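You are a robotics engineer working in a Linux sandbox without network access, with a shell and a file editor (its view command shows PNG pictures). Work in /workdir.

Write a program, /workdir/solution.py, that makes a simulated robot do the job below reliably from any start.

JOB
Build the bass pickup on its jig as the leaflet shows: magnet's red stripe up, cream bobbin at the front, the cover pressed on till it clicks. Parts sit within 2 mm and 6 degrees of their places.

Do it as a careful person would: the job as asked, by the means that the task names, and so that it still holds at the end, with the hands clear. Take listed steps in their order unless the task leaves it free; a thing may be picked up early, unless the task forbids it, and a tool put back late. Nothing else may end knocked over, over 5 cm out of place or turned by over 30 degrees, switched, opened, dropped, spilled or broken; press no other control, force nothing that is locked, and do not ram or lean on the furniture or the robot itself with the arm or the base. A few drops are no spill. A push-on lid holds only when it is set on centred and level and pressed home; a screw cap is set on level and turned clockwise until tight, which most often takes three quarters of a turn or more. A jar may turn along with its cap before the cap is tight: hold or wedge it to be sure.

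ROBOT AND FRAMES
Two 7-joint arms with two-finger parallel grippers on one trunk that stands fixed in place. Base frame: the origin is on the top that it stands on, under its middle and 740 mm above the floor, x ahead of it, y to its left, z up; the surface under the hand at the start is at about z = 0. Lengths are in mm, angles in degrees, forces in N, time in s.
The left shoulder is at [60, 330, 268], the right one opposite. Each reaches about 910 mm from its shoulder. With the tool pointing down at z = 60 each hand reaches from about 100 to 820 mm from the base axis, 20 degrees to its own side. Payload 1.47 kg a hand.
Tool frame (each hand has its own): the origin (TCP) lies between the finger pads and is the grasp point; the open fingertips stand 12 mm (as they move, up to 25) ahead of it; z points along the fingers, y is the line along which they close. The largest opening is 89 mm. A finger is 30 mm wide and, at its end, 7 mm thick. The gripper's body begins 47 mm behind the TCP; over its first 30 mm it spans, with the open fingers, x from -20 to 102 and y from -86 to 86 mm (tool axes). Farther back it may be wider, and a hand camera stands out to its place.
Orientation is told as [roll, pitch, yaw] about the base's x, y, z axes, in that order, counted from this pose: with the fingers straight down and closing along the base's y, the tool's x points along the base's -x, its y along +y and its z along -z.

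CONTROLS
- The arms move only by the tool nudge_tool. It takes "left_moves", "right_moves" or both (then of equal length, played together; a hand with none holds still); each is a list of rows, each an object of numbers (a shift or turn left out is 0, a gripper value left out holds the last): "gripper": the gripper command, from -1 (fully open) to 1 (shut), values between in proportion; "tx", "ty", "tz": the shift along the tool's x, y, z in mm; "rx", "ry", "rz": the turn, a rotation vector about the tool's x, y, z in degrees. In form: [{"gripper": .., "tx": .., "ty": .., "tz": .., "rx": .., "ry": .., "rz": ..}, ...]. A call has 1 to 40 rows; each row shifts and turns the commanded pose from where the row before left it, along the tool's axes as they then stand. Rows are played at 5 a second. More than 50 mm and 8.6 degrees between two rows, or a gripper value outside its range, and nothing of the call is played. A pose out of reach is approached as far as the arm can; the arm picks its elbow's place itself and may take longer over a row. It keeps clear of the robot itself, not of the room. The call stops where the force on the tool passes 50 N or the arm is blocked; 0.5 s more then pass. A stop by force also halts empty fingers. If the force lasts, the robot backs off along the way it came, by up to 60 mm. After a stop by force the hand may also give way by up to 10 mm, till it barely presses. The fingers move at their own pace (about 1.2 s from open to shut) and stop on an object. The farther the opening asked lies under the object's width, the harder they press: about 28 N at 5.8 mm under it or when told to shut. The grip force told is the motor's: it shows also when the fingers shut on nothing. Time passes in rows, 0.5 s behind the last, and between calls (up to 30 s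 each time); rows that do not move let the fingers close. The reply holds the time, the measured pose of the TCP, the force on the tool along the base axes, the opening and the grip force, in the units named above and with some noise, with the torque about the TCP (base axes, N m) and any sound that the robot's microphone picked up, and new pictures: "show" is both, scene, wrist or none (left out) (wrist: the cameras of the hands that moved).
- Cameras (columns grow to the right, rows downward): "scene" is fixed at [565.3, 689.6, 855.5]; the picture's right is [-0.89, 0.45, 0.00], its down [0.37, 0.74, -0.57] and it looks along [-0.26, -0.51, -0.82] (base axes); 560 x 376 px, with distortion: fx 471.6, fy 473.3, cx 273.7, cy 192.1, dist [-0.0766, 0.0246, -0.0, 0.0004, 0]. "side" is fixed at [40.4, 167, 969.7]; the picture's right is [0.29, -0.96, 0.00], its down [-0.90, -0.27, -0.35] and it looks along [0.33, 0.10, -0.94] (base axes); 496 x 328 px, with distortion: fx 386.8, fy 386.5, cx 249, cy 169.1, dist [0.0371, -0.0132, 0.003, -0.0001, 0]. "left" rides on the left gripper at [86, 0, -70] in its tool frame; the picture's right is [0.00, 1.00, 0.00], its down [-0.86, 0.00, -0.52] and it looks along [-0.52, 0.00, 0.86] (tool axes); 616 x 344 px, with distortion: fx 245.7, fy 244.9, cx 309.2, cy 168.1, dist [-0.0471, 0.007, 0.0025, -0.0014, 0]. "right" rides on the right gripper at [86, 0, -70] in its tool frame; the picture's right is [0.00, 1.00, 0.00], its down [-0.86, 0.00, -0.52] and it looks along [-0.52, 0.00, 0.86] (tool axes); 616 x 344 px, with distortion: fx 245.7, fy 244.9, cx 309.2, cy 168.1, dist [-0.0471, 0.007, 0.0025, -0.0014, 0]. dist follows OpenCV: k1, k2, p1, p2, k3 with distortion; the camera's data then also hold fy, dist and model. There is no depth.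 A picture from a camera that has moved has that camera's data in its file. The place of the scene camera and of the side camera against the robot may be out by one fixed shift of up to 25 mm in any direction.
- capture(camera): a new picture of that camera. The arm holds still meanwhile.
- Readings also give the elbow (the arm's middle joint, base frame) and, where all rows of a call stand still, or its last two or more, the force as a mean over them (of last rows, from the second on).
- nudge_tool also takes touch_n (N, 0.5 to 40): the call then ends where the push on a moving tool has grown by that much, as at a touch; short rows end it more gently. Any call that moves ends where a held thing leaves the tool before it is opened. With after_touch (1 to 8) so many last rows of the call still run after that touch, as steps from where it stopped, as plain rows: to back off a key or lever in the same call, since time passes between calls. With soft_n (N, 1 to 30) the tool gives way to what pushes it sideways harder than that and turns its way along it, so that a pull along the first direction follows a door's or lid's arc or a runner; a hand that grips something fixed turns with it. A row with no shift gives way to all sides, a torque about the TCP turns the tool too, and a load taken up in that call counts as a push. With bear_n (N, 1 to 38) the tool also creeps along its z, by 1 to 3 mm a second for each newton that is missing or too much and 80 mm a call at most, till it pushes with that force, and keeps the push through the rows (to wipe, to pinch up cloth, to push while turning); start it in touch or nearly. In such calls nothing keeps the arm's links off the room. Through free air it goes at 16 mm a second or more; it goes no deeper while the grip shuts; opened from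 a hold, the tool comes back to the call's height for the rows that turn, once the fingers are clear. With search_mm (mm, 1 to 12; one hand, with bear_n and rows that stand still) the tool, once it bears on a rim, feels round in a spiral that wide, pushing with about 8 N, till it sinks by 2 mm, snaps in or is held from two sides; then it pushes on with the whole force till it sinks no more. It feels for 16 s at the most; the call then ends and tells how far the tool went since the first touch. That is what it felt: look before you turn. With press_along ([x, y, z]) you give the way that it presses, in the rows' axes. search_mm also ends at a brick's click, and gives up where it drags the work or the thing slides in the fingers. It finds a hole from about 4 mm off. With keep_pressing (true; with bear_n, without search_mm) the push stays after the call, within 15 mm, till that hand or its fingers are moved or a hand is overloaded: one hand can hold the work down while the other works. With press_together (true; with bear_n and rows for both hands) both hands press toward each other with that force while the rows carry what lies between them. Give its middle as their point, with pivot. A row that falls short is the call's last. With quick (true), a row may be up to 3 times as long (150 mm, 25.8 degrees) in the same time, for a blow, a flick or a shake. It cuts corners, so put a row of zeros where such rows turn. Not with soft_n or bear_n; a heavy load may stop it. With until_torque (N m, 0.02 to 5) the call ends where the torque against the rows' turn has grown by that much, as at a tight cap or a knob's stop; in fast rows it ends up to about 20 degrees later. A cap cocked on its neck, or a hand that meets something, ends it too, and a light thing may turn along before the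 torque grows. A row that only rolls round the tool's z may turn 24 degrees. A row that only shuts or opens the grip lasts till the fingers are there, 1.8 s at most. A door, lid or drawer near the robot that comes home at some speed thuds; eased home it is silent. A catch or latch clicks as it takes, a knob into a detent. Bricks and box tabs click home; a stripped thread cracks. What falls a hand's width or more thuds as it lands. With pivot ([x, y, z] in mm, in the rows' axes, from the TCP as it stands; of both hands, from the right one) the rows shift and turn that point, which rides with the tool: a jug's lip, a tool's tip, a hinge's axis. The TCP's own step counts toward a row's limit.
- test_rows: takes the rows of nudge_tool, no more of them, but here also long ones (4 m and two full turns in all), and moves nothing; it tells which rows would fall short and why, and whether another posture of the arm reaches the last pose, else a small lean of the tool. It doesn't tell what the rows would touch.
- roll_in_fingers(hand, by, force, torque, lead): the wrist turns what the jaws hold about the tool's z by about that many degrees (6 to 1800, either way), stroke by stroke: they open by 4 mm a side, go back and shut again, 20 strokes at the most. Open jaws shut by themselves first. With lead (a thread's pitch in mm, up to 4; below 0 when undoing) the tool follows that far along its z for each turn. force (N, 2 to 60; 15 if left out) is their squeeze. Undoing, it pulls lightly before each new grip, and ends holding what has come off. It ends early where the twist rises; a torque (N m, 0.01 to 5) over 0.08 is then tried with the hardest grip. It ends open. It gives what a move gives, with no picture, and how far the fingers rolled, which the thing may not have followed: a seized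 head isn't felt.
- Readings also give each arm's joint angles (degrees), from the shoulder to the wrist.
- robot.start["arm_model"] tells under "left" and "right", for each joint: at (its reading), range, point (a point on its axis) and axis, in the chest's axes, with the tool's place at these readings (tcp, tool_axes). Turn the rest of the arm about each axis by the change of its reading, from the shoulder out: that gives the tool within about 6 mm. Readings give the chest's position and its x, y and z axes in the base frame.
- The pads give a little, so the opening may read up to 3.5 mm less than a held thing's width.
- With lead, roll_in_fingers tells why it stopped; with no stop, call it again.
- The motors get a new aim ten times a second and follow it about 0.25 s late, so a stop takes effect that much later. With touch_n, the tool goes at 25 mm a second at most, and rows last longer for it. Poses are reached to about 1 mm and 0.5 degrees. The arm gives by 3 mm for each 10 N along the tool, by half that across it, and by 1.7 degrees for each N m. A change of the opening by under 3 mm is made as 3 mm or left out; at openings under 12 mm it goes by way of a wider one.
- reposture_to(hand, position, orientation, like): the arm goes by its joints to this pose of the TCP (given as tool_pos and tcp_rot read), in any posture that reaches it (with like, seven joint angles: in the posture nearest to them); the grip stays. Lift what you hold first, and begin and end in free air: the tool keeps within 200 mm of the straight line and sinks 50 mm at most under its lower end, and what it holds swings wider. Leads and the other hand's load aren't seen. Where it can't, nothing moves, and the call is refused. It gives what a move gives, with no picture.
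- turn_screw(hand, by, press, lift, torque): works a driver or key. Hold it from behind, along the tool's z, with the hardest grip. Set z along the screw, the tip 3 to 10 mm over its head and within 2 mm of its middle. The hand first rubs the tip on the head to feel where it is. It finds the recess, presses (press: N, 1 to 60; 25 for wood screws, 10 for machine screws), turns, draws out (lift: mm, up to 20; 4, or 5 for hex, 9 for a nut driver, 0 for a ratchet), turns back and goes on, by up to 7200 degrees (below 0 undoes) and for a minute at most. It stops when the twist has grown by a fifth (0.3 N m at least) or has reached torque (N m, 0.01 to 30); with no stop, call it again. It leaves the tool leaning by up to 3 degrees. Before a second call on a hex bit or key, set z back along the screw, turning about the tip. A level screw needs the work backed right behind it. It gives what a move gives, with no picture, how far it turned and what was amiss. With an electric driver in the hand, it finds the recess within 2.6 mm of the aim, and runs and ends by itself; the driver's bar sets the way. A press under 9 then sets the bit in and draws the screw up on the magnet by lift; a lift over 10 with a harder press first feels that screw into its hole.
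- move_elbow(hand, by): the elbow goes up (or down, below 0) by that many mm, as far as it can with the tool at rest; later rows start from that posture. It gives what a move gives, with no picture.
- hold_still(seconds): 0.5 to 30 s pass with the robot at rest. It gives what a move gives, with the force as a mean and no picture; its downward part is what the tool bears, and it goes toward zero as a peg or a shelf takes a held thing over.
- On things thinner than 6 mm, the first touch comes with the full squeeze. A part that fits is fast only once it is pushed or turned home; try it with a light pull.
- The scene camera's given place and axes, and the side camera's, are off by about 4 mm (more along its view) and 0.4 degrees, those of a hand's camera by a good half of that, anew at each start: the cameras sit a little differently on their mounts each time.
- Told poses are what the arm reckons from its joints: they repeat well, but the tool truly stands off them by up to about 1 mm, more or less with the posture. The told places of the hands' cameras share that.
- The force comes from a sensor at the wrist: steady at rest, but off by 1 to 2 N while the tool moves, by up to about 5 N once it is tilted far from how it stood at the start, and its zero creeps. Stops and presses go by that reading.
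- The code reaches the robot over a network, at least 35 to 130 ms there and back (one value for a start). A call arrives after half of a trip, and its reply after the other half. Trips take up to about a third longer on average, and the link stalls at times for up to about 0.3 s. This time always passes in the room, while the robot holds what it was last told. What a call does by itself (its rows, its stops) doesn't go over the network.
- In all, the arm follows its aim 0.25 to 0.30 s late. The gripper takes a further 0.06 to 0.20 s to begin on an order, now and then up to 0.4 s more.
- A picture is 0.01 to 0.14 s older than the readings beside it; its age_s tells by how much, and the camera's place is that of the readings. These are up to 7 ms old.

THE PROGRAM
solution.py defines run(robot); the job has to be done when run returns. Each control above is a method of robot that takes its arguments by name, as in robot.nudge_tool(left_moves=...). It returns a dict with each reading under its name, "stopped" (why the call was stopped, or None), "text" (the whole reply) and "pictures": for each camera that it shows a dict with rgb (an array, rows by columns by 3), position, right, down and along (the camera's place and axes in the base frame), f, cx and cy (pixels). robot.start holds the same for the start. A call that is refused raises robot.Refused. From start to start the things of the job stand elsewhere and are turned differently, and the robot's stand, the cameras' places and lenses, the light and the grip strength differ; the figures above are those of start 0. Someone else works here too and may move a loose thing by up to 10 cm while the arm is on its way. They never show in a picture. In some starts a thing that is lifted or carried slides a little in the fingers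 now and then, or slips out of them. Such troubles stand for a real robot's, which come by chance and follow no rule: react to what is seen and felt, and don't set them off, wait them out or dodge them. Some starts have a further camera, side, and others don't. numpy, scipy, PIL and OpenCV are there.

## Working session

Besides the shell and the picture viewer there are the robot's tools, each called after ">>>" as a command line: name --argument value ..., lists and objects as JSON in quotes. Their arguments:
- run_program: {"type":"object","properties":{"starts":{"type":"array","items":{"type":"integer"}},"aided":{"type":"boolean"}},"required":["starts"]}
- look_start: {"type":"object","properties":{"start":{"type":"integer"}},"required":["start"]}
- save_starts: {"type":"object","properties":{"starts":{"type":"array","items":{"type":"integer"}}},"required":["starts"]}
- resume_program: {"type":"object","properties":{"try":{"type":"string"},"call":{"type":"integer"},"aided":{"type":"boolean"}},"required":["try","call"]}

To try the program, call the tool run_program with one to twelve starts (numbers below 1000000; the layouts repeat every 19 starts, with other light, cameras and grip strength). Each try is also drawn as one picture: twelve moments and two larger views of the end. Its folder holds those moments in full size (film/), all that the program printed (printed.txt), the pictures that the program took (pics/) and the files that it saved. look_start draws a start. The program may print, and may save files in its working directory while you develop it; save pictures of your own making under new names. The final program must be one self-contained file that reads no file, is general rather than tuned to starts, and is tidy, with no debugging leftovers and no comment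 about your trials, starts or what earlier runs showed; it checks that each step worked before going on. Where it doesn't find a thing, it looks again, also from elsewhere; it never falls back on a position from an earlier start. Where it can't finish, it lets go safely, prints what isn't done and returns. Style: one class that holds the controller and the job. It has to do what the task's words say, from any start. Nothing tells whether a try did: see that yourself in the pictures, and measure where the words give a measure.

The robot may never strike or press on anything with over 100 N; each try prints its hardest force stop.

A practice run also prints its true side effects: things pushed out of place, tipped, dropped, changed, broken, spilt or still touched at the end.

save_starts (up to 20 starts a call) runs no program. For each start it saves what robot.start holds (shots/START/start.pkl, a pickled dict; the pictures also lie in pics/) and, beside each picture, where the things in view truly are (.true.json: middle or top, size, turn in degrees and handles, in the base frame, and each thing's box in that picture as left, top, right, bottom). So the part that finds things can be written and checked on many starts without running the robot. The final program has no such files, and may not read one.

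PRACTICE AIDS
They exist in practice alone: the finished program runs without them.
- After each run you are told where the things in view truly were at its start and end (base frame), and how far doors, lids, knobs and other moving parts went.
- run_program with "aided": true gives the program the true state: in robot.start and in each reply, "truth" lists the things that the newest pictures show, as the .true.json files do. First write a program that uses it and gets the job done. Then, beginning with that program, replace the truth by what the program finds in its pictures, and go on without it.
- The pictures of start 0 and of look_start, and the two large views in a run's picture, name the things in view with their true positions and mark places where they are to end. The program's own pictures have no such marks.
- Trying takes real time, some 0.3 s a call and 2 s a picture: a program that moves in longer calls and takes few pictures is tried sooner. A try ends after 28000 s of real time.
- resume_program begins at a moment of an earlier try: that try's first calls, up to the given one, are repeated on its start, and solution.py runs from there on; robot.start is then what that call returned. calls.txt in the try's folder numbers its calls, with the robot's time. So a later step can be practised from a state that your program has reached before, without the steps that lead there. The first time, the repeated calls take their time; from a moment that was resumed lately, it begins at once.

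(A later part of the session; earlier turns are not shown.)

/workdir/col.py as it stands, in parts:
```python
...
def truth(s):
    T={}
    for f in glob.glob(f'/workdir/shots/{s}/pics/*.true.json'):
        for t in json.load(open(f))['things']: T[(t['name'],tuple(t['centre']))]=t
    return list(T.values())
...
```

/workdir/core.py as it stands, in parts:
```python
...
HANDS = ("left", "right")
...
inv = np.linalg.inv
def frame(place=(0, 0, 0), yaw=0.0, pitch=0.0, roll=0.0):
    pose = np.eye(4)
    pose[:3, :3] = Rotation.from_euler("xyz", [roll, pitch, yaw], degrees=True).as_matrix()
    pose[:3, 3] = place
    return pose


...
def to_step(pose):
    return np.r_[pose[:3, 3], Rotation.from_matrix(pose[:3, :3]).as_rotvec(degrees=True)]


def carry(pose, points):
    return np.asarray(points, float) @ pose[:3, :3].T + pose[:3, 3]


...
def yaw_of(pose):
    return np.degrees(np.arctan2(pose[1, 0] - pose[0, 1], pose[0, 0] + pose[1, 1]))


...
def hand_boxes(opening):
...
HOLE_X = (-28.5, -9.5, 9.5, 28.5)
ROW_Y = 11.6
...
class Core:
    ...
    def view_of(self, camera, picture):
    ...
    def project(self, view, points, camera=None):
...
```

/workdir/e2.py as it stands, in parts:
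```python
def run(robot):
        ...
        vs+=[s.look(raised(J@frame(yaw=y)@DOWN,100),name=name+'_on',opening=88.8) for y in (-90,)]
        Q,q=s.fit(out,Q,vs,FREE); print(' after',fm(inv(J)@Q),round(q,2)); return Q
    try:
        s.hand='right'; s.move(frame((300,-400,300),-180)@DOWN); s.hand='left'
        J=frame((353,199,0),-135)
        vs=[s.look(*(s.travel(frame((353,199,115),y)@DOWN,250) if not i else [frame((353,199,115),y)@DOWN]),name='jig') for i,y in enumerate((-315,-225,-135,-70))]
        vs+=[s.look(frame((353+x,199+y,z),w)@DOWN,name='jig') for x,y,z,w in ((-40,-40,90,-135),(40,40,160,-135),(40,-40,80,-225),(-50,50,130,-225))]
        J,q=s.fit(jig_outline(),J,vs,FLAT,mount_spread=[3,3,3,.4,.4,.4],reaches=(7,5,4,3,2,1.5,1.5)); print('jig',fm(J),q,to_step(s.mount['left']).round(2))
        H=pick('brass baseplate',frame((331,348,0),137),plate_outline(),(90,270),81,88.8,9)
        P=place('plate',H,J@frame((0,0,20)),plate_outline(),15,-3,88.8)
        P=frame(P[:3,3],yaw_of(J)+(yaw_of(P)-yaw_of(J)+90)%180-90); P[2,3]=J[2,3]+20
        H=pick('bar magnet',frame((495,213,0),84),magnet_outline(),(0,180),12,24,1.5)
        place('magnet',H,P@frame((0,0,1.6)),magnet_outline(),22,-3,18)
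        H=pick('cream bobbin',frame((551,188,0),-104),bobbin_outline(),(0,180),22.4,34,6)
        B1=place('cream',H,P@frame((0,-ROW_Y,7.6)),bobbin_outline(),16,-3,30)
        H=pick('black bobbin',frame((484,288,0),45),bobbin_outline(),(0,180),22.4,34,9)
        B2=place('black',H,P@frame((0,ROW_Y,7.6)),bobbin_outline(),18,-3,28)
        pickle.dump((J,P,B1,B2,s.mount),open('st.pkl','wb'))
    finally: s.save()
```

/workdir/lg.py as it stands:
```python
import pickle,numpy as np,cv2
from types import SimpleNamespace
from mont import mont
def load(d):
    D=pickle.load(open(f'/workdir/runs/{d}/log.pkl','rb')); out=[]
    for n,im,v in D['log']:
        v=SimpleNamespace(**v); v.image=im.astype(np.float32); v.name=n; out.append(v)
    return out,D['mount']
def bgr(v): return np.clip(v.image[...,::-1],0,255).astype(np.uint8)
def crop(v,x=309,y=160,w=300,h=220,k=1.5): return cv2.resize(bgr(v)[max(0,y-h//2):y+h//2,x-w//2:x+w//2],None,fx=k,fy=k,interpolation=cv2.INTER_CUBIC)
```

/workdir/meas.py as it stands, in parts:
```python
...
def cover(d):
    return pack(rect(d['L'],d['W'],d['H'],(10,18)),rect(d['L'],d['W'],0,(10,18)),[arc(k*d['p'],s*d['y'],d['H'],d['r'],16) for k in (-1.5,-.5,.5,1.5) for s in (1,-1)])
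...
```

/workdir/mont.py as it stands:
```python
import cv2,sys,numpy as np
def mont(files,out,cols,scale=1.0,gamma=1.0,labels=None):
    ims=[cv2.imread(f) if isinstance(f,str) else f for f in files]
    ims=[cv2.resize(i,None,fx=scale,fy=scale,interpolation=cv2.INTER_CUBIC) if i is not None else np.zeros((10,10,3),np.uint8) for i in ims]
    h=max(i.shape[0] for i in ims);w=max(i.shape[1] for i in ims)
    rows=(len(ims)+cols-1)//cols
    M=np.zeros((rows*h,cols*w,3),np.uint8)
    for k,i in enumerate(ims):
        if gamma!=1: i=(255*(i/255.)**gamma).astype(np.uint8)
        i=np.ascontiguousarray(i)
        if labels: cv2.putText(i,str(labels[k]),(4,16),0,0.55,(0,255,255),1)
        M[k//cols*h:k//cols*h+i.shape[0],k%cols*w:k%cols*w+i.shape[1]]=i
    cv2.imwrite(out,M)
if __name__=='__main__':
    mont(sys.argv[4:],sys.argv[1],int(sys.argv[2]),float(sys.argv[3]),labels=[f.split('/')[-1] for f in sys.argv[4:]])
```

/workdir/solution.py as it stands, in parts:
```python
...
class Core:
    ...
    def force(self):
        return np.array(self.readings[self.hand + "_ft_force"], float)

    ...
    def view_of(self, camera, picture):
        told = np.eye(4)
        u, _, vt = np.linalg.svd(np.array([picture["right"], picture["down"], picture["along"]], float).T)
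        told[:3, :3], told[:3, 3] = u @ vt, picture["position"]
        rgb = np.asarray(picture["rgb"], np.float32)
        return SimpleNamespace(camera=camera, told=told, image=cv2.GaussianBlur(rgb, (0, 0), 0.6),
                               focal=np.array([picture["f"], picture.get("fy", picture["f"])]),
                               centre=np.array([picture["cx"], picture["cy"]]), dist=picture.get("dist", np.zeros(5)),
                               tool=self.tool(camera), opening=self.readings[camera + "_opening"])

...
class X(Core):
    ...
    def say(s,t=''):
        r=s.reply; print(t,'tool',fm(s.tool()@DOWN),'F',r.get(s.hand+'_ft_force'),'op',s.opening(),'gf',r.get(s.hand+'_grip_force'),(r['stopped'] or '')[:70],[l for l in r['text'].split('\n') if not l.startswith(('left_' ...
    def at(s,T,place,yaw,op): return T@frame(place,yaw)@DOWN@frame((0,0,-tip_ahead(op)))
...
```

```bash
cd /workdir && head -32 runs/014_start7/printed.txt | cut -c1-190; python -c "
from lg import *
V,m=load('014_start7'); print([(i,v.name) for i,v in enumerate(V)])
mont([crop(V[i],y=y,w=220,h=180,k=1.5) for i,y in ((4,170),(6,200),(7,170),(8,160),(9,150),(12,170),(14,200),(15,200),(16,160),(17,150),(18,150),(19,150))],'view/a.png',4,1,gamma=0.7)
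"
```

```text
hover tool [220.5, 336.3, 86.7, 0.1, -12.0, -178.0] F [-0.1, -0.3, 0.2] op 30.0 gf 0.1  []
pole [217.47, 335.02, -0.0] 0.55
 grip tool [222.3, 335.4, 42.1, 0.1, -12.0, -178.0] F [0.1, -0.3, 0.2] op 9.8 gf 28.3  []
 in tool [357.2, 187.6, 71.0, 0.1, -11.8, -134.9] F [0.0, -0.3, -0.1] op 9.8 gf 27.7  []
  rel goal [-0.3  0.7  7.3]
hover tool [163.1, 240.8, 85.6, 0.1, -22.2, 139.0] F [-0.2, -0.2, 0.6] op 30.4 gf 0.0  []
pole [156.79, 245.64, 0.0] 0.65
 grip tool [163.7, 240.2, 40.6, 0.0, -21.9, 139.1] F [-0.1, -0.1, 0.5] op 9.8 gf 27.7  []
 in tool [346.8, 177.0, 70.3, -0.1, -21.9, -134.9] F [0.3, -0.2, 0.1] op 9.4 gf 27.5  []
  rel goal [0.1 0.6 8.1]
[329.96, 70.95, -0.18, -0.0, -0.1, -6.29] 1.0
[329.92, 70.98, -0.4, -0.02, -0.17, -6.3] 1.0 [329.9, 70.94, -0.46, -0.14, -0.21, -6.28]
grip tool [329.9, 71.7, 29.3, 0.0, 0.3, 173.7] F [-0.1, -0.4, 0.4] op 51.9 gf 27.4  []
[-0.05, 0.71, 29.7, 179.98, -0.13, -0.0]
 held [-0.3, 0.3, 29.56, -179.96, -0.27, 0.09] 0.89
 held [-0.21, 0.03, 29.55, -179.82, -0.11, 0.13] 0.95
 touch tool [352.7, 198.9, 52.4, 0.2, 0.1, -134.8] F [-0.4, -0.6, 0.9] op 51.9 gf 27.7 stopped in row 14 (left hand): the force on the tool changed by as muc []
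  rel goal [0.2 0.3 1.2]
 in jig [-0.05, -0.17, 22.73, -0.02, 0.13, 179.84] 0.83
 in jig [-0.17, -0.26, 22.4, 0.18, 0.04, 179.9] 0.87
 touch tool [352.4, 198.8, 70.0, 0.1, 0.1, -134.8] F [-0.3, -0.6, 0.5] op 37.4 gf 0.1 stopped in row 6 (left hand): the force on the tool changed by as much []
  rel goal [-0.2  0.2  2.5]
 press tool [352.6, 198.7, 69.9, 0.1, 0.1, -134.8] F [-0.2, -0.6, 2.4] op 37.4 gf 0.0  []
 press tool [352.8, 198.5, 69.8, 0.1, 0.1, -134.8] F [-1.7, -0.1, 5.3] op 37.4 gf 0.3  []
 press tool [352.7, 198.4, 69.8, 0.2, 0.1, -134.8] F [-1.2, -0.2, 7.0] op 37.4 gf 0.4  []
 press tool [352.8, 198.4, 69.7, 0.1, 0.1, -134.8] F [-2.5, 0.5, 10.2] op 37.8 gf 1.0  []
 press tool [353.3, 197.9, 68.5, 0.0, 0.0, -134.8] F [-2.3, 0.6, 11.2] op 35.1 gf 4.0  ['heard: snap']
 press tool [353.5, 197.6, 67.1, 0.2, 0.0, -134.7] F [-2.0, 0.5, 9.4] op 44.5 gf 4.4  []
 press tool [352.8, 198.4, 68.9, -0.1, 0.0, -134.7] F [-0.2, -0.5, -0.1] op 36.7 gf 0.0 stopped in row 3 (left hand): the held thing left the tool; the comman []
 press tool [353.0, 198.2, 68.7, 0.0, 0.0, -134.7] F [-1.0, -0.3, 2.1] op 36.7 gf 0.5  []
 press tool [353.1, 198.1, 68.7, 0.0, 0.0, -134.7] F [-2.4, 0.4, 5.0] op 36.7 gf 0.7  []
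 press tool [353.2, 198.0, 68.6, -0.1, 0.0, -134.7] F [-3.3, 1.0, 7.6] op 37.1 gf 1.7  []
[(0, 'pole'), (1, 'pole_held'), (2, 'pole_hover'), (3, 'pole_on'), (4, 'pole'), (5, 'pole_held'), (6, 'pole_hover'), (7, 'pole_on'), (8, 'poles'), (9, 'poles'), (10, 'poles'), (11, 'cover'), (12, 'cover'), (13, 'cover_held'), (14, 'cover_hover'), (15, 'cover_down'), (16, 'cover_on'), (17, 'done'), (18, 'done'), (19, 'done')]
```

View /workdir/view/a.png

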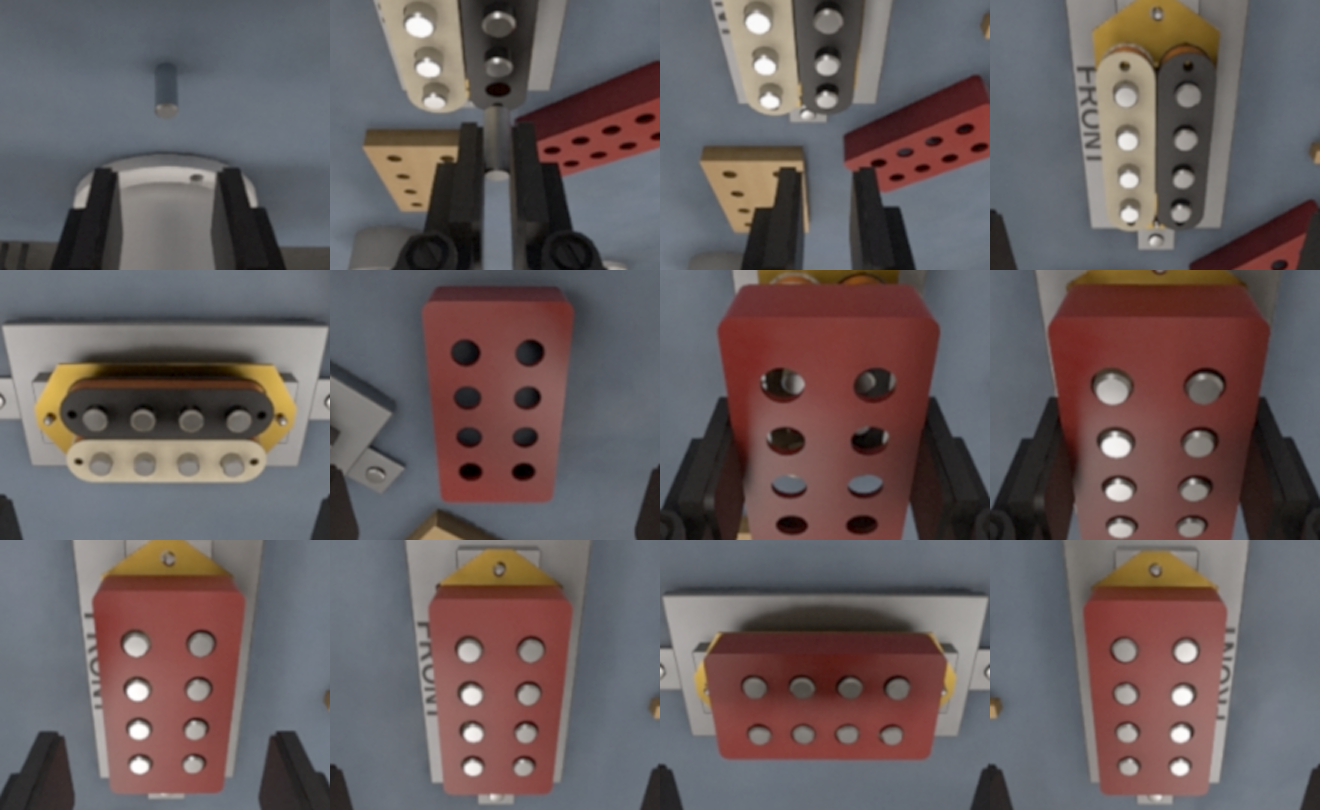

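```bash
cd /workdir
python -c "
import pickle,numpy as np
for s in range(19):
    S=pickle.load(open(f'shots/{s}/start.pkl','rb')); print(s,[np.round(S[k]).astype(int).tolist() for k in ('left_tool_pos','left_tcp_rot','right_tool_pos','right_tcp_rot')],list(S['pictures']))
"
cat > seek.py <<'EOF'
from core import *

MAT, GREY, DARK, CREAM, WOOD, BRASS, RED, PAPER = range(8)


def ramp(value, low, high):
    return np.clip((value - low) / (high - low), 0, 1)


def colour_classes(image):
    logs = np.log(image + 4)
    tone = np.dstack([logs[..., 0] - logs[..., 1], logs[..., 2] - logs[..., 1], logs.mean(2)])
    blueness = tone[..., 1] - tone[..., 0]
    plain = (tone[..., 2] > np.log(30)) & (abs(tone[..., 0] + tone[..., 1]) < 0.25)
    plain[0, 0] = True
    a, b, level = np.moveaxis(tone - np.median(tone[plain & (blueness > np.percentile(blueness[plain], 96) - 0.13)], 0), 2, 0)
    warmth = a - b
    red = ramp(a + 0.4 * b, 0.24, 0.38)
    brass = ramp(-b, 0.66, 0.82) * (1 - red)
    bare, neutral, pale = 1 - ramp(warmth, 0.10, 0.20), 1 - ramp(warmth, 0.38, 0.48), 1 - ramp(warmth, 0.62, 0.74)
    grey = (1 - bare) * neutral
    return np.dstack([bare * ramp(level, -1.3, -0.9), grey * ramp(level, -0.6, -0.3), (1 - bare) * pale * ramp(-level, -0.1, 0.25),
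                      ramp(warmth, 0.36, 0.46) * pale * ramp(level, 0.0, 0.3), (1 - pale) * (1 - brass) * (1 - red) * ramp(level, -0.7, -0.4),
                      brass, red, (1 - bare) * pale * ramp(level, -0.1, 0.2)]).astype(np.float32)


def slab(x, y, length, width):
    return np.maximum(abs(x) - length / 2, abs(y) - width / 2)


def holes(x, y, rows):
    return np.min([np.hypot(x - hx, y - hy) for hx in HOLE_X for hy in rows], 0) - 5


def terms(distance, colour, ring=8):
    border = (distance > 1) & (distance < 1 + ring)
    return [(distance < 0, colour, 0, 1), (border, colour, 1, 0), (border, MAT, 0.4, 1)]


def jig_pattern(x, y):
    return terms(np.minimum(slab(x, y, 148, 78), slab(x, y, 192, 22)), GREY, 12)


def leaflet_pattern(x, y):
    return [(slab(x, y - 14, 410, 24) < 0, PAPER, 0, 1), (slab(x, y + 14, 410, 24) < 0, MAT, 0, 1), (slab(x, y - 100, 410, 140) < 0, MAT, 1, 0)]


def plate_pattern(x, y):
    return terms(np.maximum(slab(x, y, 122, 52), 0.83 * abs(x) + 0.555 * abs(y) - 53.5), BRASS)


def magnet_pattern(x, y):
    body, stripe = slab(x, y, 64, 12), slab(x, y, 40, 5)
    return [(stripe < 0, RED, 0, 1), ((stripe > 2) & (body < 8), RED, 1, -1), ((stripe > 2) & (body < 0), DARK, 0.3, 1),
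            ((body > 2) & (body < 9), MAT, 0.4, 1)]


def bobbin_pattern(colour):
    def pattern(x, y):
        body, bores = np.hypot(np.maximum(abs(x) - 33, 0), y) - 11, holes(x, y, [0])
        return [((body < 0) & (bores > 0), colour, 0, 1)] + terms(body, colour)[1:] + [(bores < -1, CREAM, 1, 0.4)]
    return pattern


def cover_pattern(x, y):
    body, bores = slab(x, y, 95, 52), holes(x, y, [-ROW_Y, ROW_Y])
    return [((body < 0) & (bores > 0), RED, 0, 1), (bores < -1, RED, 1, 0.5)] + terms(body - 6, RED)[1:]


class Seek(Core):
    def classes(self, view):
        if not hasattr(view, "classes"):
            free = np.ones(view.image.shape[:2], np.float32)
            if view.tool is not None:
                for low, high in hand_boxes(view.opening):
                    corners = np.stack(np.meshgrid(*zip(low - 2, high + 2)), -1).reshape(-1, 3)
                    pixels = self.project(view, carry(view.tool, corners))
                    cv2.fillConvexPoly(free, cv2.convexHull(np.round(pixels).astype(np.int32)), 0)
            view.classes = np.dstack([colour_classes(view.image) * free[..., None], free])
        return view.classes

    def mosaic(self, views, centre, half, height, cell):
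        axis = np.arange(-half, half + cell / 2, cell)
        x, y = np.meshgrid(centre[0] + axis, centre[1] + axis)
        points = np.dstack([x, y, np.full_like(x, height)])
        total = np.zeros(x.shape + (9,), np.float32)
        for view in views:
            camera = self.camera(view)
            rays = points - camera[:3, 3]
            weight = (200 * abs(rays[..., 2]) / (rays ** 2).sum(2)) ** 3 * (rays @ camera[:3, 2] > 20)
            total += cv2.remap(self.classes(view), self.project(view, points).astype(np.float32), None, cv2.INTER_LINEAR) * weight[..., None].astype(np.float32)
        return total / (total[..., 8:] + 1e-3), points

    def search(self, pattern, size, views, centre, half, height, cell=2.0, yaws=range(0, 180, 10), count=3):
        maps, points = self.mosaic(views, centre, half + size, height, cell)
        axis = cell * np.arange(-(size // cell), size // cell + 1)
        x, y = np.meshgrid(axis, axis)
        scores = []
        for yaw in yaws:
            c, s = np.cos(np.radians(yaw)), np.sin(np.radians(yaw))
            score = 1.0
            for region, colour, absent, present in pattern(c * x + s * y, c * y - s * x):
                share = cv2.filter2D(maps[..., colour], -1, region.astype(np.float32) / region.sum(), borderType=cv2.BORDER_CONSTANT)
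                score = score * np.maximum(absent + (present - absent) * share, 0)
            scores.append(score)
        best, turn = np.max(scores, 0), np.argmax(scores, 0)
        found = []
        for _ in range(count):
            at = np.unravel_index(best.argmax(), best.shape)
            found.append((float(best[at]), frame((*points[at][:2], 0), yaws[turn[at]])))
            best[np.linalg.norm(points - points[at], axis=2) < 0.6 * size] = 0
        return found
EOF
cat > t1.py <<'EOF'
from seek import *
import pickle,time,sys
from col import truth
from mont import mont
MOUNT=np.eye(4); a=np.radians(31.3); MOUNT[:3,:3]=np.array([[0,1,0],[-np.cos(a),0,-np.sin(a)],[-np.sin(a),0,np.cos(a)]]).T; MOUNT[:3,3]=[86,0,-70]
JIG={s:(353,199,-135) for s in range(19)}; JIG.update({2:(318,163,-135),16:(318,163,-135),17:(318,163,-135),6:(260,-260,-90),8:(320,28,0),18:(310,10,0),15:(340,-10,180)})
class O(Seek):
    def __init__(s): s.mount={h:np.eye(4) for h in HANDS+('scene','side')}
    def tool(s,h=None): return None
    readings={h+'_opening':88.8 for h in HANDS+('scene','side')}
    def mk(s,h,p):
        v=s.view_of(h,p); v.tool=v.told@inv(MOUNT) if h in HANDS else None; return v
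if __name__=='__main__':
  ims=[]
  for st in (0,1,2,3,4,5,6,8,13,15,16,18):
    s=O(); L=pickle.load(open(f'runs/010_start{st}/log.pkl','rb')); V=[s.mk(h,p) for h,p in L]; t=time.time()
    r=s.search(jig_pattern,112,V,(350,0),600,6,4.0,range(0,180,9)); 
    l=s.search(leaflet_pattern,280,V,r[0][1][:2,3],330,0,8.0,range(0,360,4),2)
    T=[t for t in truth(st) if t['name']=='leaflet'][0]; LF=frame((*T['centre'][:2],0),T['yaw'])@frame((0,-96,0))
    print(st,len(V),[(round(q,2),p[:2,3].round().tolist(),round(yaw_of(p))) for q,p in r[:2]],JIG[st],'leaf',[round(q,2) for q,p in l],to_step(inv(LF)@l[0][1])[[0,1,5]].round(),round(time.time()-t,1))
    if st in (0,6,8,15):
        m,_=s.mosaic(V,(300,0),650,6,3.0); pal=np.array([[120,70,40],[150,150,150],[60,0,60],[180,240,250],[40,100,160],[0,220,255],[0,0,255],[0,60,0]])
        ims.append(np.clip(m[::-1,:,:8]@pal,0,255).astype(np.uint8))
  mont(ims,'view/a.png',4,.8)
EOF
python t1.py
```

```text
0 [[352, 536, 354], [0, 0, 0], [388, 49, 340], [0, 0, 0]] ['scene', 'right', 'left', 'side']
1 [[416, 488, 294], [0, 0, 0], [390, 40, 337], [0, 0, 0]] ['scene', 'right', 'left', 'side']
2 [[441, 462, 266], [0, 0, 0], [387, 61, 302], [0, 0, 0]] ['scene', 'right', 'left', 'side']
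3 [[440, 409, 335], [0, 0, 0], [518, -7, 275], [0, 0, 0]] ['scene', 'right', 'left', 'side']
4 [[370, 461, 315], [0, 0, 0], [390, 32, 292], [0, 0, 0]] ['scene', 'right', 'left', 'side']
5 [[466, 456, 290], [0, 0, 0], [506, -28, 307], [0, 0, 0]] ['scene', 'right', 'left', 'side']
6 [[462, -10, 348], [0, 0, 0], [393, -506, 278], [0, 0, 0]] ['scene', 'right', 'left', 'side']
7 [[373, 517, 354], [0, 0, 0], [388, 53, 280], [0, 0, 0]] ['scene', 'right', 'left', 'side']
8 [[411, 213, 288], [0, 0, 0], [373, -118, 332], [0, 0, 0]] ['scene', 'right', 'left', 'side']
9 [[366, 526, 354], [0, 0, 0], [387, 60, 343], [0, 0, 0]] ['scene', 'right', 'left', 'side']
10 [[419, 473, 251], [0, 0, 0], [463, 13, 297], [0, 0, 0]] ['scene', 'right', 'left', 'side']
11 [[392, 507, 343], [0, 0, 0], [531, -6, 280], [0, 0, 0]] ['scene', 'right', 'left', 'side']
12 [[474, 429, 272], [0, 0, 0], [385, -72, 338], [0, 0, 0]] ['scene', 'right', 'left', 'side']
13 [[409, 461, 268], [0, 0, 0], [458, 63, 247], [0, 0, 0]] ['scene', 'right', 'left', 'side']
14 [[425, 479, 291], [0, 0, 0], [462, 32, 332], [0, 0, 0]] ['scene', 'right', 'left', 'side']
15 [[361, 152, 328], [0, 0, 0], [482, -258, 310], [0, 0, 0]] ['scene', 'right', 'left', 'side']
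16 [[369, 279, 320], [0, 0, 0], [462, -26, 296], [0, 0, 0]] ['scene', 'right', 'left', 'side']
17 [[351, 394, 325], [0, 0, 0], [460, 51, 260], [0, 0, 0]] ['scene', 'right', 'left', 'side']
18 [[362, 150, 315], [0, 0, 0], [376, -111, 352], [0, 0, 0]] ['scene', 'right', 'left', 'side']
0 6 [(0.82, [354.0, 196.0], 45), (0.5, [82.0, 324.0], 90)] (353, 199, -135) leaf [0.89, 0.61] [12. -1.  2.] 1.2
1 6 [(0.81, [354.0, 200.0], 45), (0.49, [86.0, 328.0], 90)] (353, 199, -135) leaf [0.88, 0.49] [14. -2. -1.] 1.2
2 6 [(0.93, [318.0, 164.0], 45), (0.5, [86.0, 328.0], 90)] (318, 163, -135) leaf [0.9, 0.51] [16. -2. -1.] 1.2
3 6 [(0.8, [354.0, 200.0], 45), (0.5, [82.0, 328.0], 90)] (353, 199, -135) leaf [0.76, 0.56] [ 3. -7. -2.] 1.1
4 6 [(0.83, [354.0, 196.0], 45), (0.5, [78.0, 324.0], 90)] (353, 199, -135) leaf [0.86, 0.48] [ 1.  1. -1.] 1.2
5 6 [(0.73, [354.0, 200.0], 45), (0.48, [86.0, 332.0], 90)] (353, 199, -135) leaf [0.85, 0.59] [-14.  -4.   0.] 1.2
6 6 [(0.82, [262.0, -260.0], 90), (0.49, [86.0, -328.0], 90)] (260, -260, -90) leaf [0.91, 0.36] [-4. -0.  1.] 1.1
8 6 [(0.81, [310.0, 12.0], 0), (0.4, [58.0, -304.0], 0)] (320, 28, 0) leaf [0.95, 0.7] [ 8. -5.  0.] 1.1
13 6 [(0.84, [354.0, 196.0], 45), (0.5, [82.0, 328.0], 90)] (353, 199, -135) leaf [0.83, 0.56] [24. -3.  2.] 1.1
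15 6 [(0.89, [338.0, -8.0], 0), (0.41, [58.0, 304.0], 18)] (340, -10, 180) leaf [0.85, 0.65] [-10.  -4.  -1.] 1.0
16 6 [(0.87, [318.0, 164.0], 45), (0.51, [82.0, 328.0], 90)] (318, 163, -135) leaf [0.79, 0.55] [ 1. -3. -1.] 1.1
18 6 [(0.9, [310.0, 12.0], 0), (0.41, [58.0, -304.0], 171)] (310, 10, 0) leaf [0.92, 0.63] [13. -3.  0.] 1.1
```

View /workdir/view/a.png

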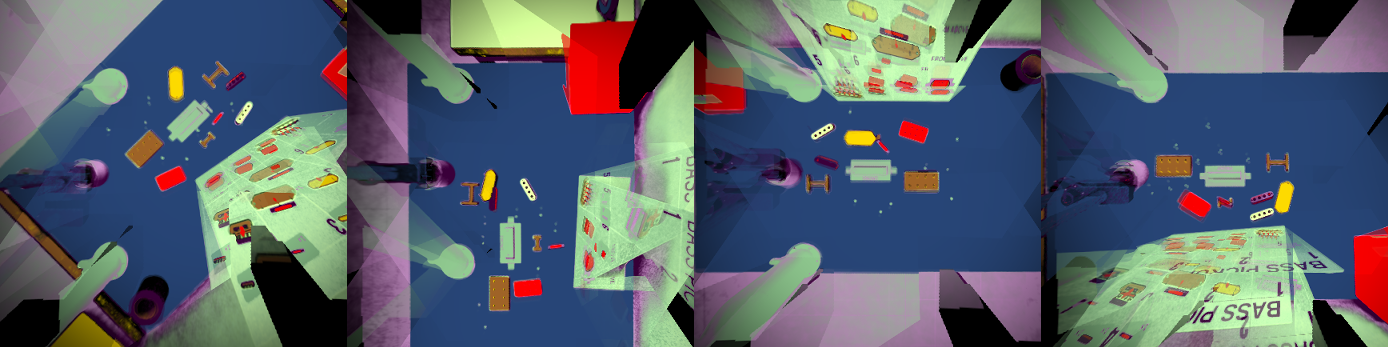

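```bash
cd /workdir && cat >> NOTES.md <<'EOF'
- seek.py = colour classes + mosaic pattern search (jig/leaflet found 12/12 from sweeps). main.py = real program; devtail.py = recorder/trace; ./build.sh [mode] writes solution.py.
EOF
cat > main.py <<'EOF'
"""Build the bass pickup on its jig: baseplate, magnet, two bobbins, eight poles and the cover.

Things are found by matching colour patterns in top-down mosaics of hand-camera pictures and
measured by fitting their outlines to the edges in close pictures. Lengths are in mm, angles in
degrees, poses are 4 x 4 matrices. A part's frame lies in the middle of its foot, x along its
length; the jig's y points away from the word FRONT.
"""
from types import SimpleNamespace

import cv2
import numpy as np
from numpy.linalg import inv, norm
from scipy.spatial import cKDTree
from scipy.spatial.transform import Rotation

SHOULDER = {"left": np.array([60.0, 330.0]), "right": np.array([60.0, -330.0])}
OTHER = {"left": "right", "right": "left"}
DOWN = np.diag([-1.0, 1.0, -1.0, 1.0])
FULL_OPENING = 88.8
FINGER_GAP = 3.5
CRUISE = 95.0
PARK_HEIGHT = 295.0
CAMERA_ROUND = (-315, -225, -135, -45)
MAX_SETBACKS = 30

HOLE_X = (-28.5, -9.5, 9.5, 28.5)
ROW_Y = 11.6
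PLATE_TOP = 21.6
POLE_RADIUS, POLE_LENGTH = 4.75, 25.0
RAISING_LEAN = -53.0

MAT, GREY, STEEL, DARK, CREAM, WOOD, BRASS, RED, PAPER, SEEN = range(10)
LYING_FLAT = (20, 20, 0.3, 0.1, 0.1, 20)
ANY_POSE = (20, 20, 10, 10, 10, 20)


# Poses

def frame(place=(0, 0, 0), yaw=0.0, pitch=0.0, roll=0.0):
    pose = np.eye(4)
    pose[:3, :3] = Rotation.from_euler("xyz", [roll, pitch, yaw], degrees=True).as_matrix()
    pose[:3, 3] = place
    return pose


def from_step(step):
    pose = np.eye(4)
    pose[:3, :3] = Rotation.from_rotvec(step[3:6], degrees=True).as_matrix()
    pose[:3, 3] = step[:3]
    return pose


def to_step(pose):
    return np.r_[pose[:3, 3], Rotation.from_matrix(pose[:3, :3]).as_rotvec(degrees=True)]


def carry(pose, points):
    return np.asarray(points, float) @ pose[:3, :3].T + pose[:3, 3]


def raised(pose, height):
    return frame((0, 0, height)) @ pose


def moved_to(pose, place):
    return frame((*(place - pose[:2, 3]), 0)) @ pose


def yaw_of(pose):
    return np.degrees(np.arctan2(pose[1, 0] - pose[0, 1], pose[0, 0] + pose[1, 1]))


def tilt_of(pose):
    return np.degrees(np.arccos(min(abs(pose[2, 2]), 1)))


def bearing(vector):
    return np.degrees(np.arctan2(vector[1], vector[0]))


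def heading(angle):
    return np.array([np.cos(np.radians(angle)), np.sin(np.radians(angle))])


def unit(vector):
    return vector / (norm(vector) + 1e-9)


# The hand's shape

def tip_ahead(opening):
    return np.sqrt(54.7 ** 2 - (opening / 2 - 9.45) ** 2) - 30


def hand_pose(tips, yaw, lean=0.0, opening=0.0):
    """Tool pose with the fingertips at a place; a positive lean lowers the camera's side."""
    return frame(tips, yaw, -lean) @ DOWN @ frame((0, 0, -tip_ahead(opening)))


def box(x, y, z):
    return np.array([sorted(x), sorted(y), sorted(z)], float).T


def finger_boxes(opening):
    tip, half = tip_ahead(opening), opening / 2
    layers = [(15, half, half + 7, tip - 40, tip), (9, half + 7, half + 15, tip - 45, tip - 7),
              (14, half, half + 28, tip - 55, tip - 38), (16, 0, max(60, half + 42), -77, tip - 55)]
    return [box((-x, x), (side * inner, side * outer), (back, front))
            for side in (1, -1) for x, inner, outer, back, front in layers]


BODY_BOXES = [box((-20, 40), (-55, 55), (-85, -47)), box((40, 104), (-46, 46), (-110, -60)),
              box((-60, 50), (-55, 55), (-380, -85))]


def clearance(points, boxes):
    least = np.inf
    for low, high in boxes:
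        outside = np.maximum(low - points, points - high)
        least = min(least, np.min(norm(np.maximum(outside, 0), axis=1) + np.minimum(outside.max(1), 0), initial=np.inf))
    return least


def top_face(length, width, z, spacing=3.0):
    x, y = np.meshgrid(*[np.linspace(-side / 2, side / 2, int(side / spacing) + 2) for side in (length, width)])
    return np.c_[x.ravel(), y.ravel(), np.full(x.size, z)]


# Outlines: rows of point, tangent, and the height of the wall up (+) or down (-) from that edge

def line(a, b, z, spacing):
    a, b = np.array([*a, z], float), np.array([*b, z], float)
    count = max(3, int(norm(b - a) / spacing))
    along = (np.arange(count)[:, None] + 1) / (count + 1)
    return np.c_[a + along * (b - a), np.tile(unit(b - a), (count, 1)), np.zeros(count)]


def arc(x, y, z, radius, count, start=0, end=360):
    a = np.radians(start + (np.arange(count) + 0.5) / count * (end - start))
    return np.c_[x + radius * np.cos(a), y + radius * np.sin(a), z + 0 * a, -np.sin(a), np.cos(a), 0 * a, 0 * a]


def mirrored(half_way, z, spacing):
    """Edges along these corners and along their image through the middle."""
    return np.vstack([line(side * np.array(a), side * np.array(b), z, spacing)
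                      for side in (1, -1) for a, b in zip(half_way, half_way[1:])])


def rectangle(length, width, z, spacing):
    return mirrored([(length / 2, -width / 2), (length / 2, width / 2), (-length / 2, width / 2)], z, spacing)


def walled(rim, depth):
    return np.r_[rim - [0, 0, 0, 0, 0, 0, depth], rim + [0, 0, -depth, 0, 0, 0, depth]]


JIG_BASE = np.vstack([walled(rectangle(148.2, 78, 6.4, 5), 6.4),
                      walled(mirrored([(76, -11.3), (96.2, -11.3), (96.2, 11.3), (76, 11.3)], 2.9, 4), 2.9)])
JIG_BLOCK = walled(rectangle(120.4, 32.2, 18.1, 5), 11.7)
PLATE_OUTLINE = np.vstack([mirrored([(61.1, -5.1), (61.1, 5.1), (47.1, 26.1), (-47.1, 26.1), (-61.1, 5.1)], 0.9, 3)]
                          + [arc(x, 0, 0.9, 2.4, 10) for x in (-54.1, 54.1)])
MAGNET_OUTLINE = np.vstack([walled(rectangle(63.6, 12.3, 5.7, 2.5), 5.7), rectangle(40, 5.1, 5.7, 1.5)])
BOBBIN_OUTLINE = np.vstack([walled(np.vstack([mirrored([(32.7, 11.2), (-32.7, 11.2)], 12.7, 3.2),
                                              arc(32.7, 0, 12.7, 11.2, 14, -90, 90),
                                              arc(-32.7, 0, 12.7, 11.2, 14, 90, 270)]), 12.7)]
                           + [arc(x, 0, 12.7, 4.8, 16) for x in HOLE_X] + [arc(x, 0, 12.7, 1.8, 8) for x in (-38.8, 38.8)])
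COVER_OUTLINE = np.vstack([walled(rectangle(95, 52, 21.7, 4), 21.7)]
                          + [arc(x, y, 21.7, 5.3, 14) for x in HOLE_X for y in (-ROW_Y, ROW_Y)])
POLE_OUTLINE = arc(0, 0, 24.7, 4.3, 24)


# Colour patterns: terms of region, colour class, and the term's worth at none and at all of that class

def ramp(value, low, high):
    return np.clip((value - low) / (high - low), 0, 1)


def colour_classes(image):
    """Soft class maps, from each pixel's tone against that of the blue mat in the same picture."""
    logs = np.log(image + 4)
    tone = np.dstack([logs[..., 0] - logs[..., 1], logs[..., 2] - logs[..., 1], logs.mean(2)])
    blueness = tone[..., 1] - tone[..., 0]
    plain = (tone[..., 2] > np.log(30)) & (abs(tone[..., 0] + tone[..., 1]) < 0.25)
    plain[0, 0] = True
    mat = np.median(tone[plain & (blueness > np.percentile(blueness[plain], 96) - 0.13)], 0)
    redder, bluer, level = np.moveaxis(tone - mat, 2, 0)
    warmth = redder - bluer
    red = ramp(redder + 0.4 * bluer, 0.24, 0.38)
    brass = ramp(-bluer, 0.66, 0.82) * (1 - red)
    other = ramp(warmth, 0.10, 0.20)
    neutral, pale = other * ramp(warmth, 0.48, 0.38), other * ramp(warmth, 0.74, 0.62)
    return np.dstack([(1 - other) * ramp(level, -1.3, -0.9),
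                      neutral * ramp(level, -0.6, -0.3),
                      neutral * ramp(level, -0.9, -0.6),
                      pale * ramp(level, 0.1, -0.25),
                      pale * ramp(warmth, 0.36, 0.46) * ramp(level, 0.0, 0.3),
                      (other - pale) * (1 - brass) * (1 - red) * ramp(level, -0.7, -0.4),
                      brass, red,
                      pale * ramp(level, -0.1, 0.2),
                      np.ones_like(level)]).astype(np.float32)


def slab(x, y, length, width):
    return np.maximum(abs(x) - length / 2, abs(y) - width / 2)


def bores(x, y, rows):
    return np.min([np.hypot(x - hole_x, y - hole_y) for hole_x in HOLE_X for hole_y in rows], 0) - 5


def standing_out(distance, colour, ring=8):
    border = (distance > 1) & (distance < 1 + ring)
    return [(border, colour, 1, 0), (border, MAT, 0.4, 1)]


def jig_pattern(x, y):
    body = np.minimum(slab(x, y, 148, 78), slab(x, y, 192, 22))
    return [(body < 0, GREY, 0, 1)] + standing_out(body, GREY, 12)


def leaflet_pattern(x, y):
    return [(slab(x, y - 14, 410, 24) < 0, PAPER, 0, 1), (slab(x, y + 14, 410, 24) < 0, MAT, 0, 1),
            (slab(x, y - 100, 410, 140) < 0, MAT, 1, 0)]


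def plate_pattern(x, y):
    body = np.maximum(slab(x, y, 122, 52), 0.83 * abs(x) + 0.555 * abs(y) - 53.5)
    return [(body < 0, BRASS, 0, 1)] + standing_out(body + 1, BRASS)[:1] + standing_out(body, BRASS)[1:]


def magnet_pattern(x, y):
    body, stripe = slab(x, y, 64, 12), slab(x, y, 40, 5)
    return [(stripe < 0, RED, 0, 1), ((stripe > 1) & (body < 3), RED, 1, -1),
            ((stripe > 1.5) & (body < 0), DARK, 0.3, 1), ((body > 2) & (body < 9), MAT, 0.4, 1)]


def bobbin_pattern(colour):
    def pattern(x, y):
        body, holes = np.hypot(np.maximum(abs(x) - 33, 0), y) - 11, bores(x, y, [0])
        return [((body < 0) & (holes > 0), colour, 0, 1), (holes < -1, CREAM, 1, 0.4)] + standing_out(body, colour)
    return pattern


def cover_pattern(x, y):
    body, holes = slab(x, y, 95, 52), bores(x, y, [-ROW_Y, ROW_Y])
    return [((body < 0) & (holes > 0), RED, 0, 1), (holes < -1, RED, 1, 0.5)] + standing_out(body - 6, RED)


def pole_pattern(x, y):
    body = np.hypot(x, y) - 3.8
    return [(body < 0, STEEL, 0, 1)] + standing_out(body - 1, STEEL, 4)


def lying_pole_pattern(x, y):
    body = slab(x, y, 24, 7.6)
    return [(body < 0, STEEL, 0, 1)] + standing_out(body - 1, STEEL, 4)


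def describe(name, size, pattern, **details):
    """A kind of thing.

    face: height of its pattern; grips: pairs of hand yaw and width; tips: fingertip heights over
    its foot; slides: shifts of the grip; seat: its place on the jig; entered: the gap over the seat
    under which it has found its pins or hole; let_go: the gap at which it is released.
    """
    kind = dict(name=name, size=size, pattern=pattern, face=size[2], outline=None, reach=size[0] / 2 + 18, cell=2.0,
                yaws=range(0, 180, 10), count=2, grips=((0, size[1]), (180, size[1])), slides=(0, 8, -8, 16, -16),
                leans=(0,), let_go=-3.0)
    return SimpleNamespace(**{**kind, **details})


JIG = describe("jig", (192, 78, 6), jig_pattern, cell=4.0, yaws=range(0, 180, 6), count=4)
LEAFLET = describe("leaflet", (420, 193, 0), leaflet_pattern, reach=280, cell=8.0, yaws=range(0, 360, 4))
PLATE = describe("baseplate", (122, 52, 17), plate_pattern, face=1, outline=PLATE_OUTLINE, grips=((90, 81), (270, 81)),
                 tips=(9,), slides=(0,), leans=(0, 12), seat=(0, 0, 20), entered=2.5)
MAGNET = describe("magnet", (64, 12, 6), magnet_pattern, outline=MAGNET_OUTLINE, cell=1.5, tips=(1.5, 3),
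                  slides=(0, 6, -6, 12, -12), seat=(0, 0, PLATE_TOP), entered=1.8)
CREAM_BOBBIN = describe("cream bobbin", (88, 22.3, 13), bobbin_pattern(CREAM), outline=BOBBIN_OUTLINE, tips=(5, 8.5),
                        seat=(0, -ROW_Y, 28), entered=4.0)
BLACK_BOBBIN = describe("black bobbin", (88, 22.3, 13), bobbin_pattern(DARK), outline=BOBBIN_OUTLINE, tips=(8.8,),
                        seat=(0, ROW_Y, 28), entered=6.0)
COVER = describe("cover", (95, 52, 22), cover_pattern, outline=COVER_OUTLINE, tips=(8, 14),
                 seat=(0, 0, PLATE_TOP), entered=2.5)
POLE = describe("pole", (9.5, 9.5, POLE_LENGTH), pole_pattern, outline=POLE_OUTLINE, reach=12, cell=1.0, yaws=[0],
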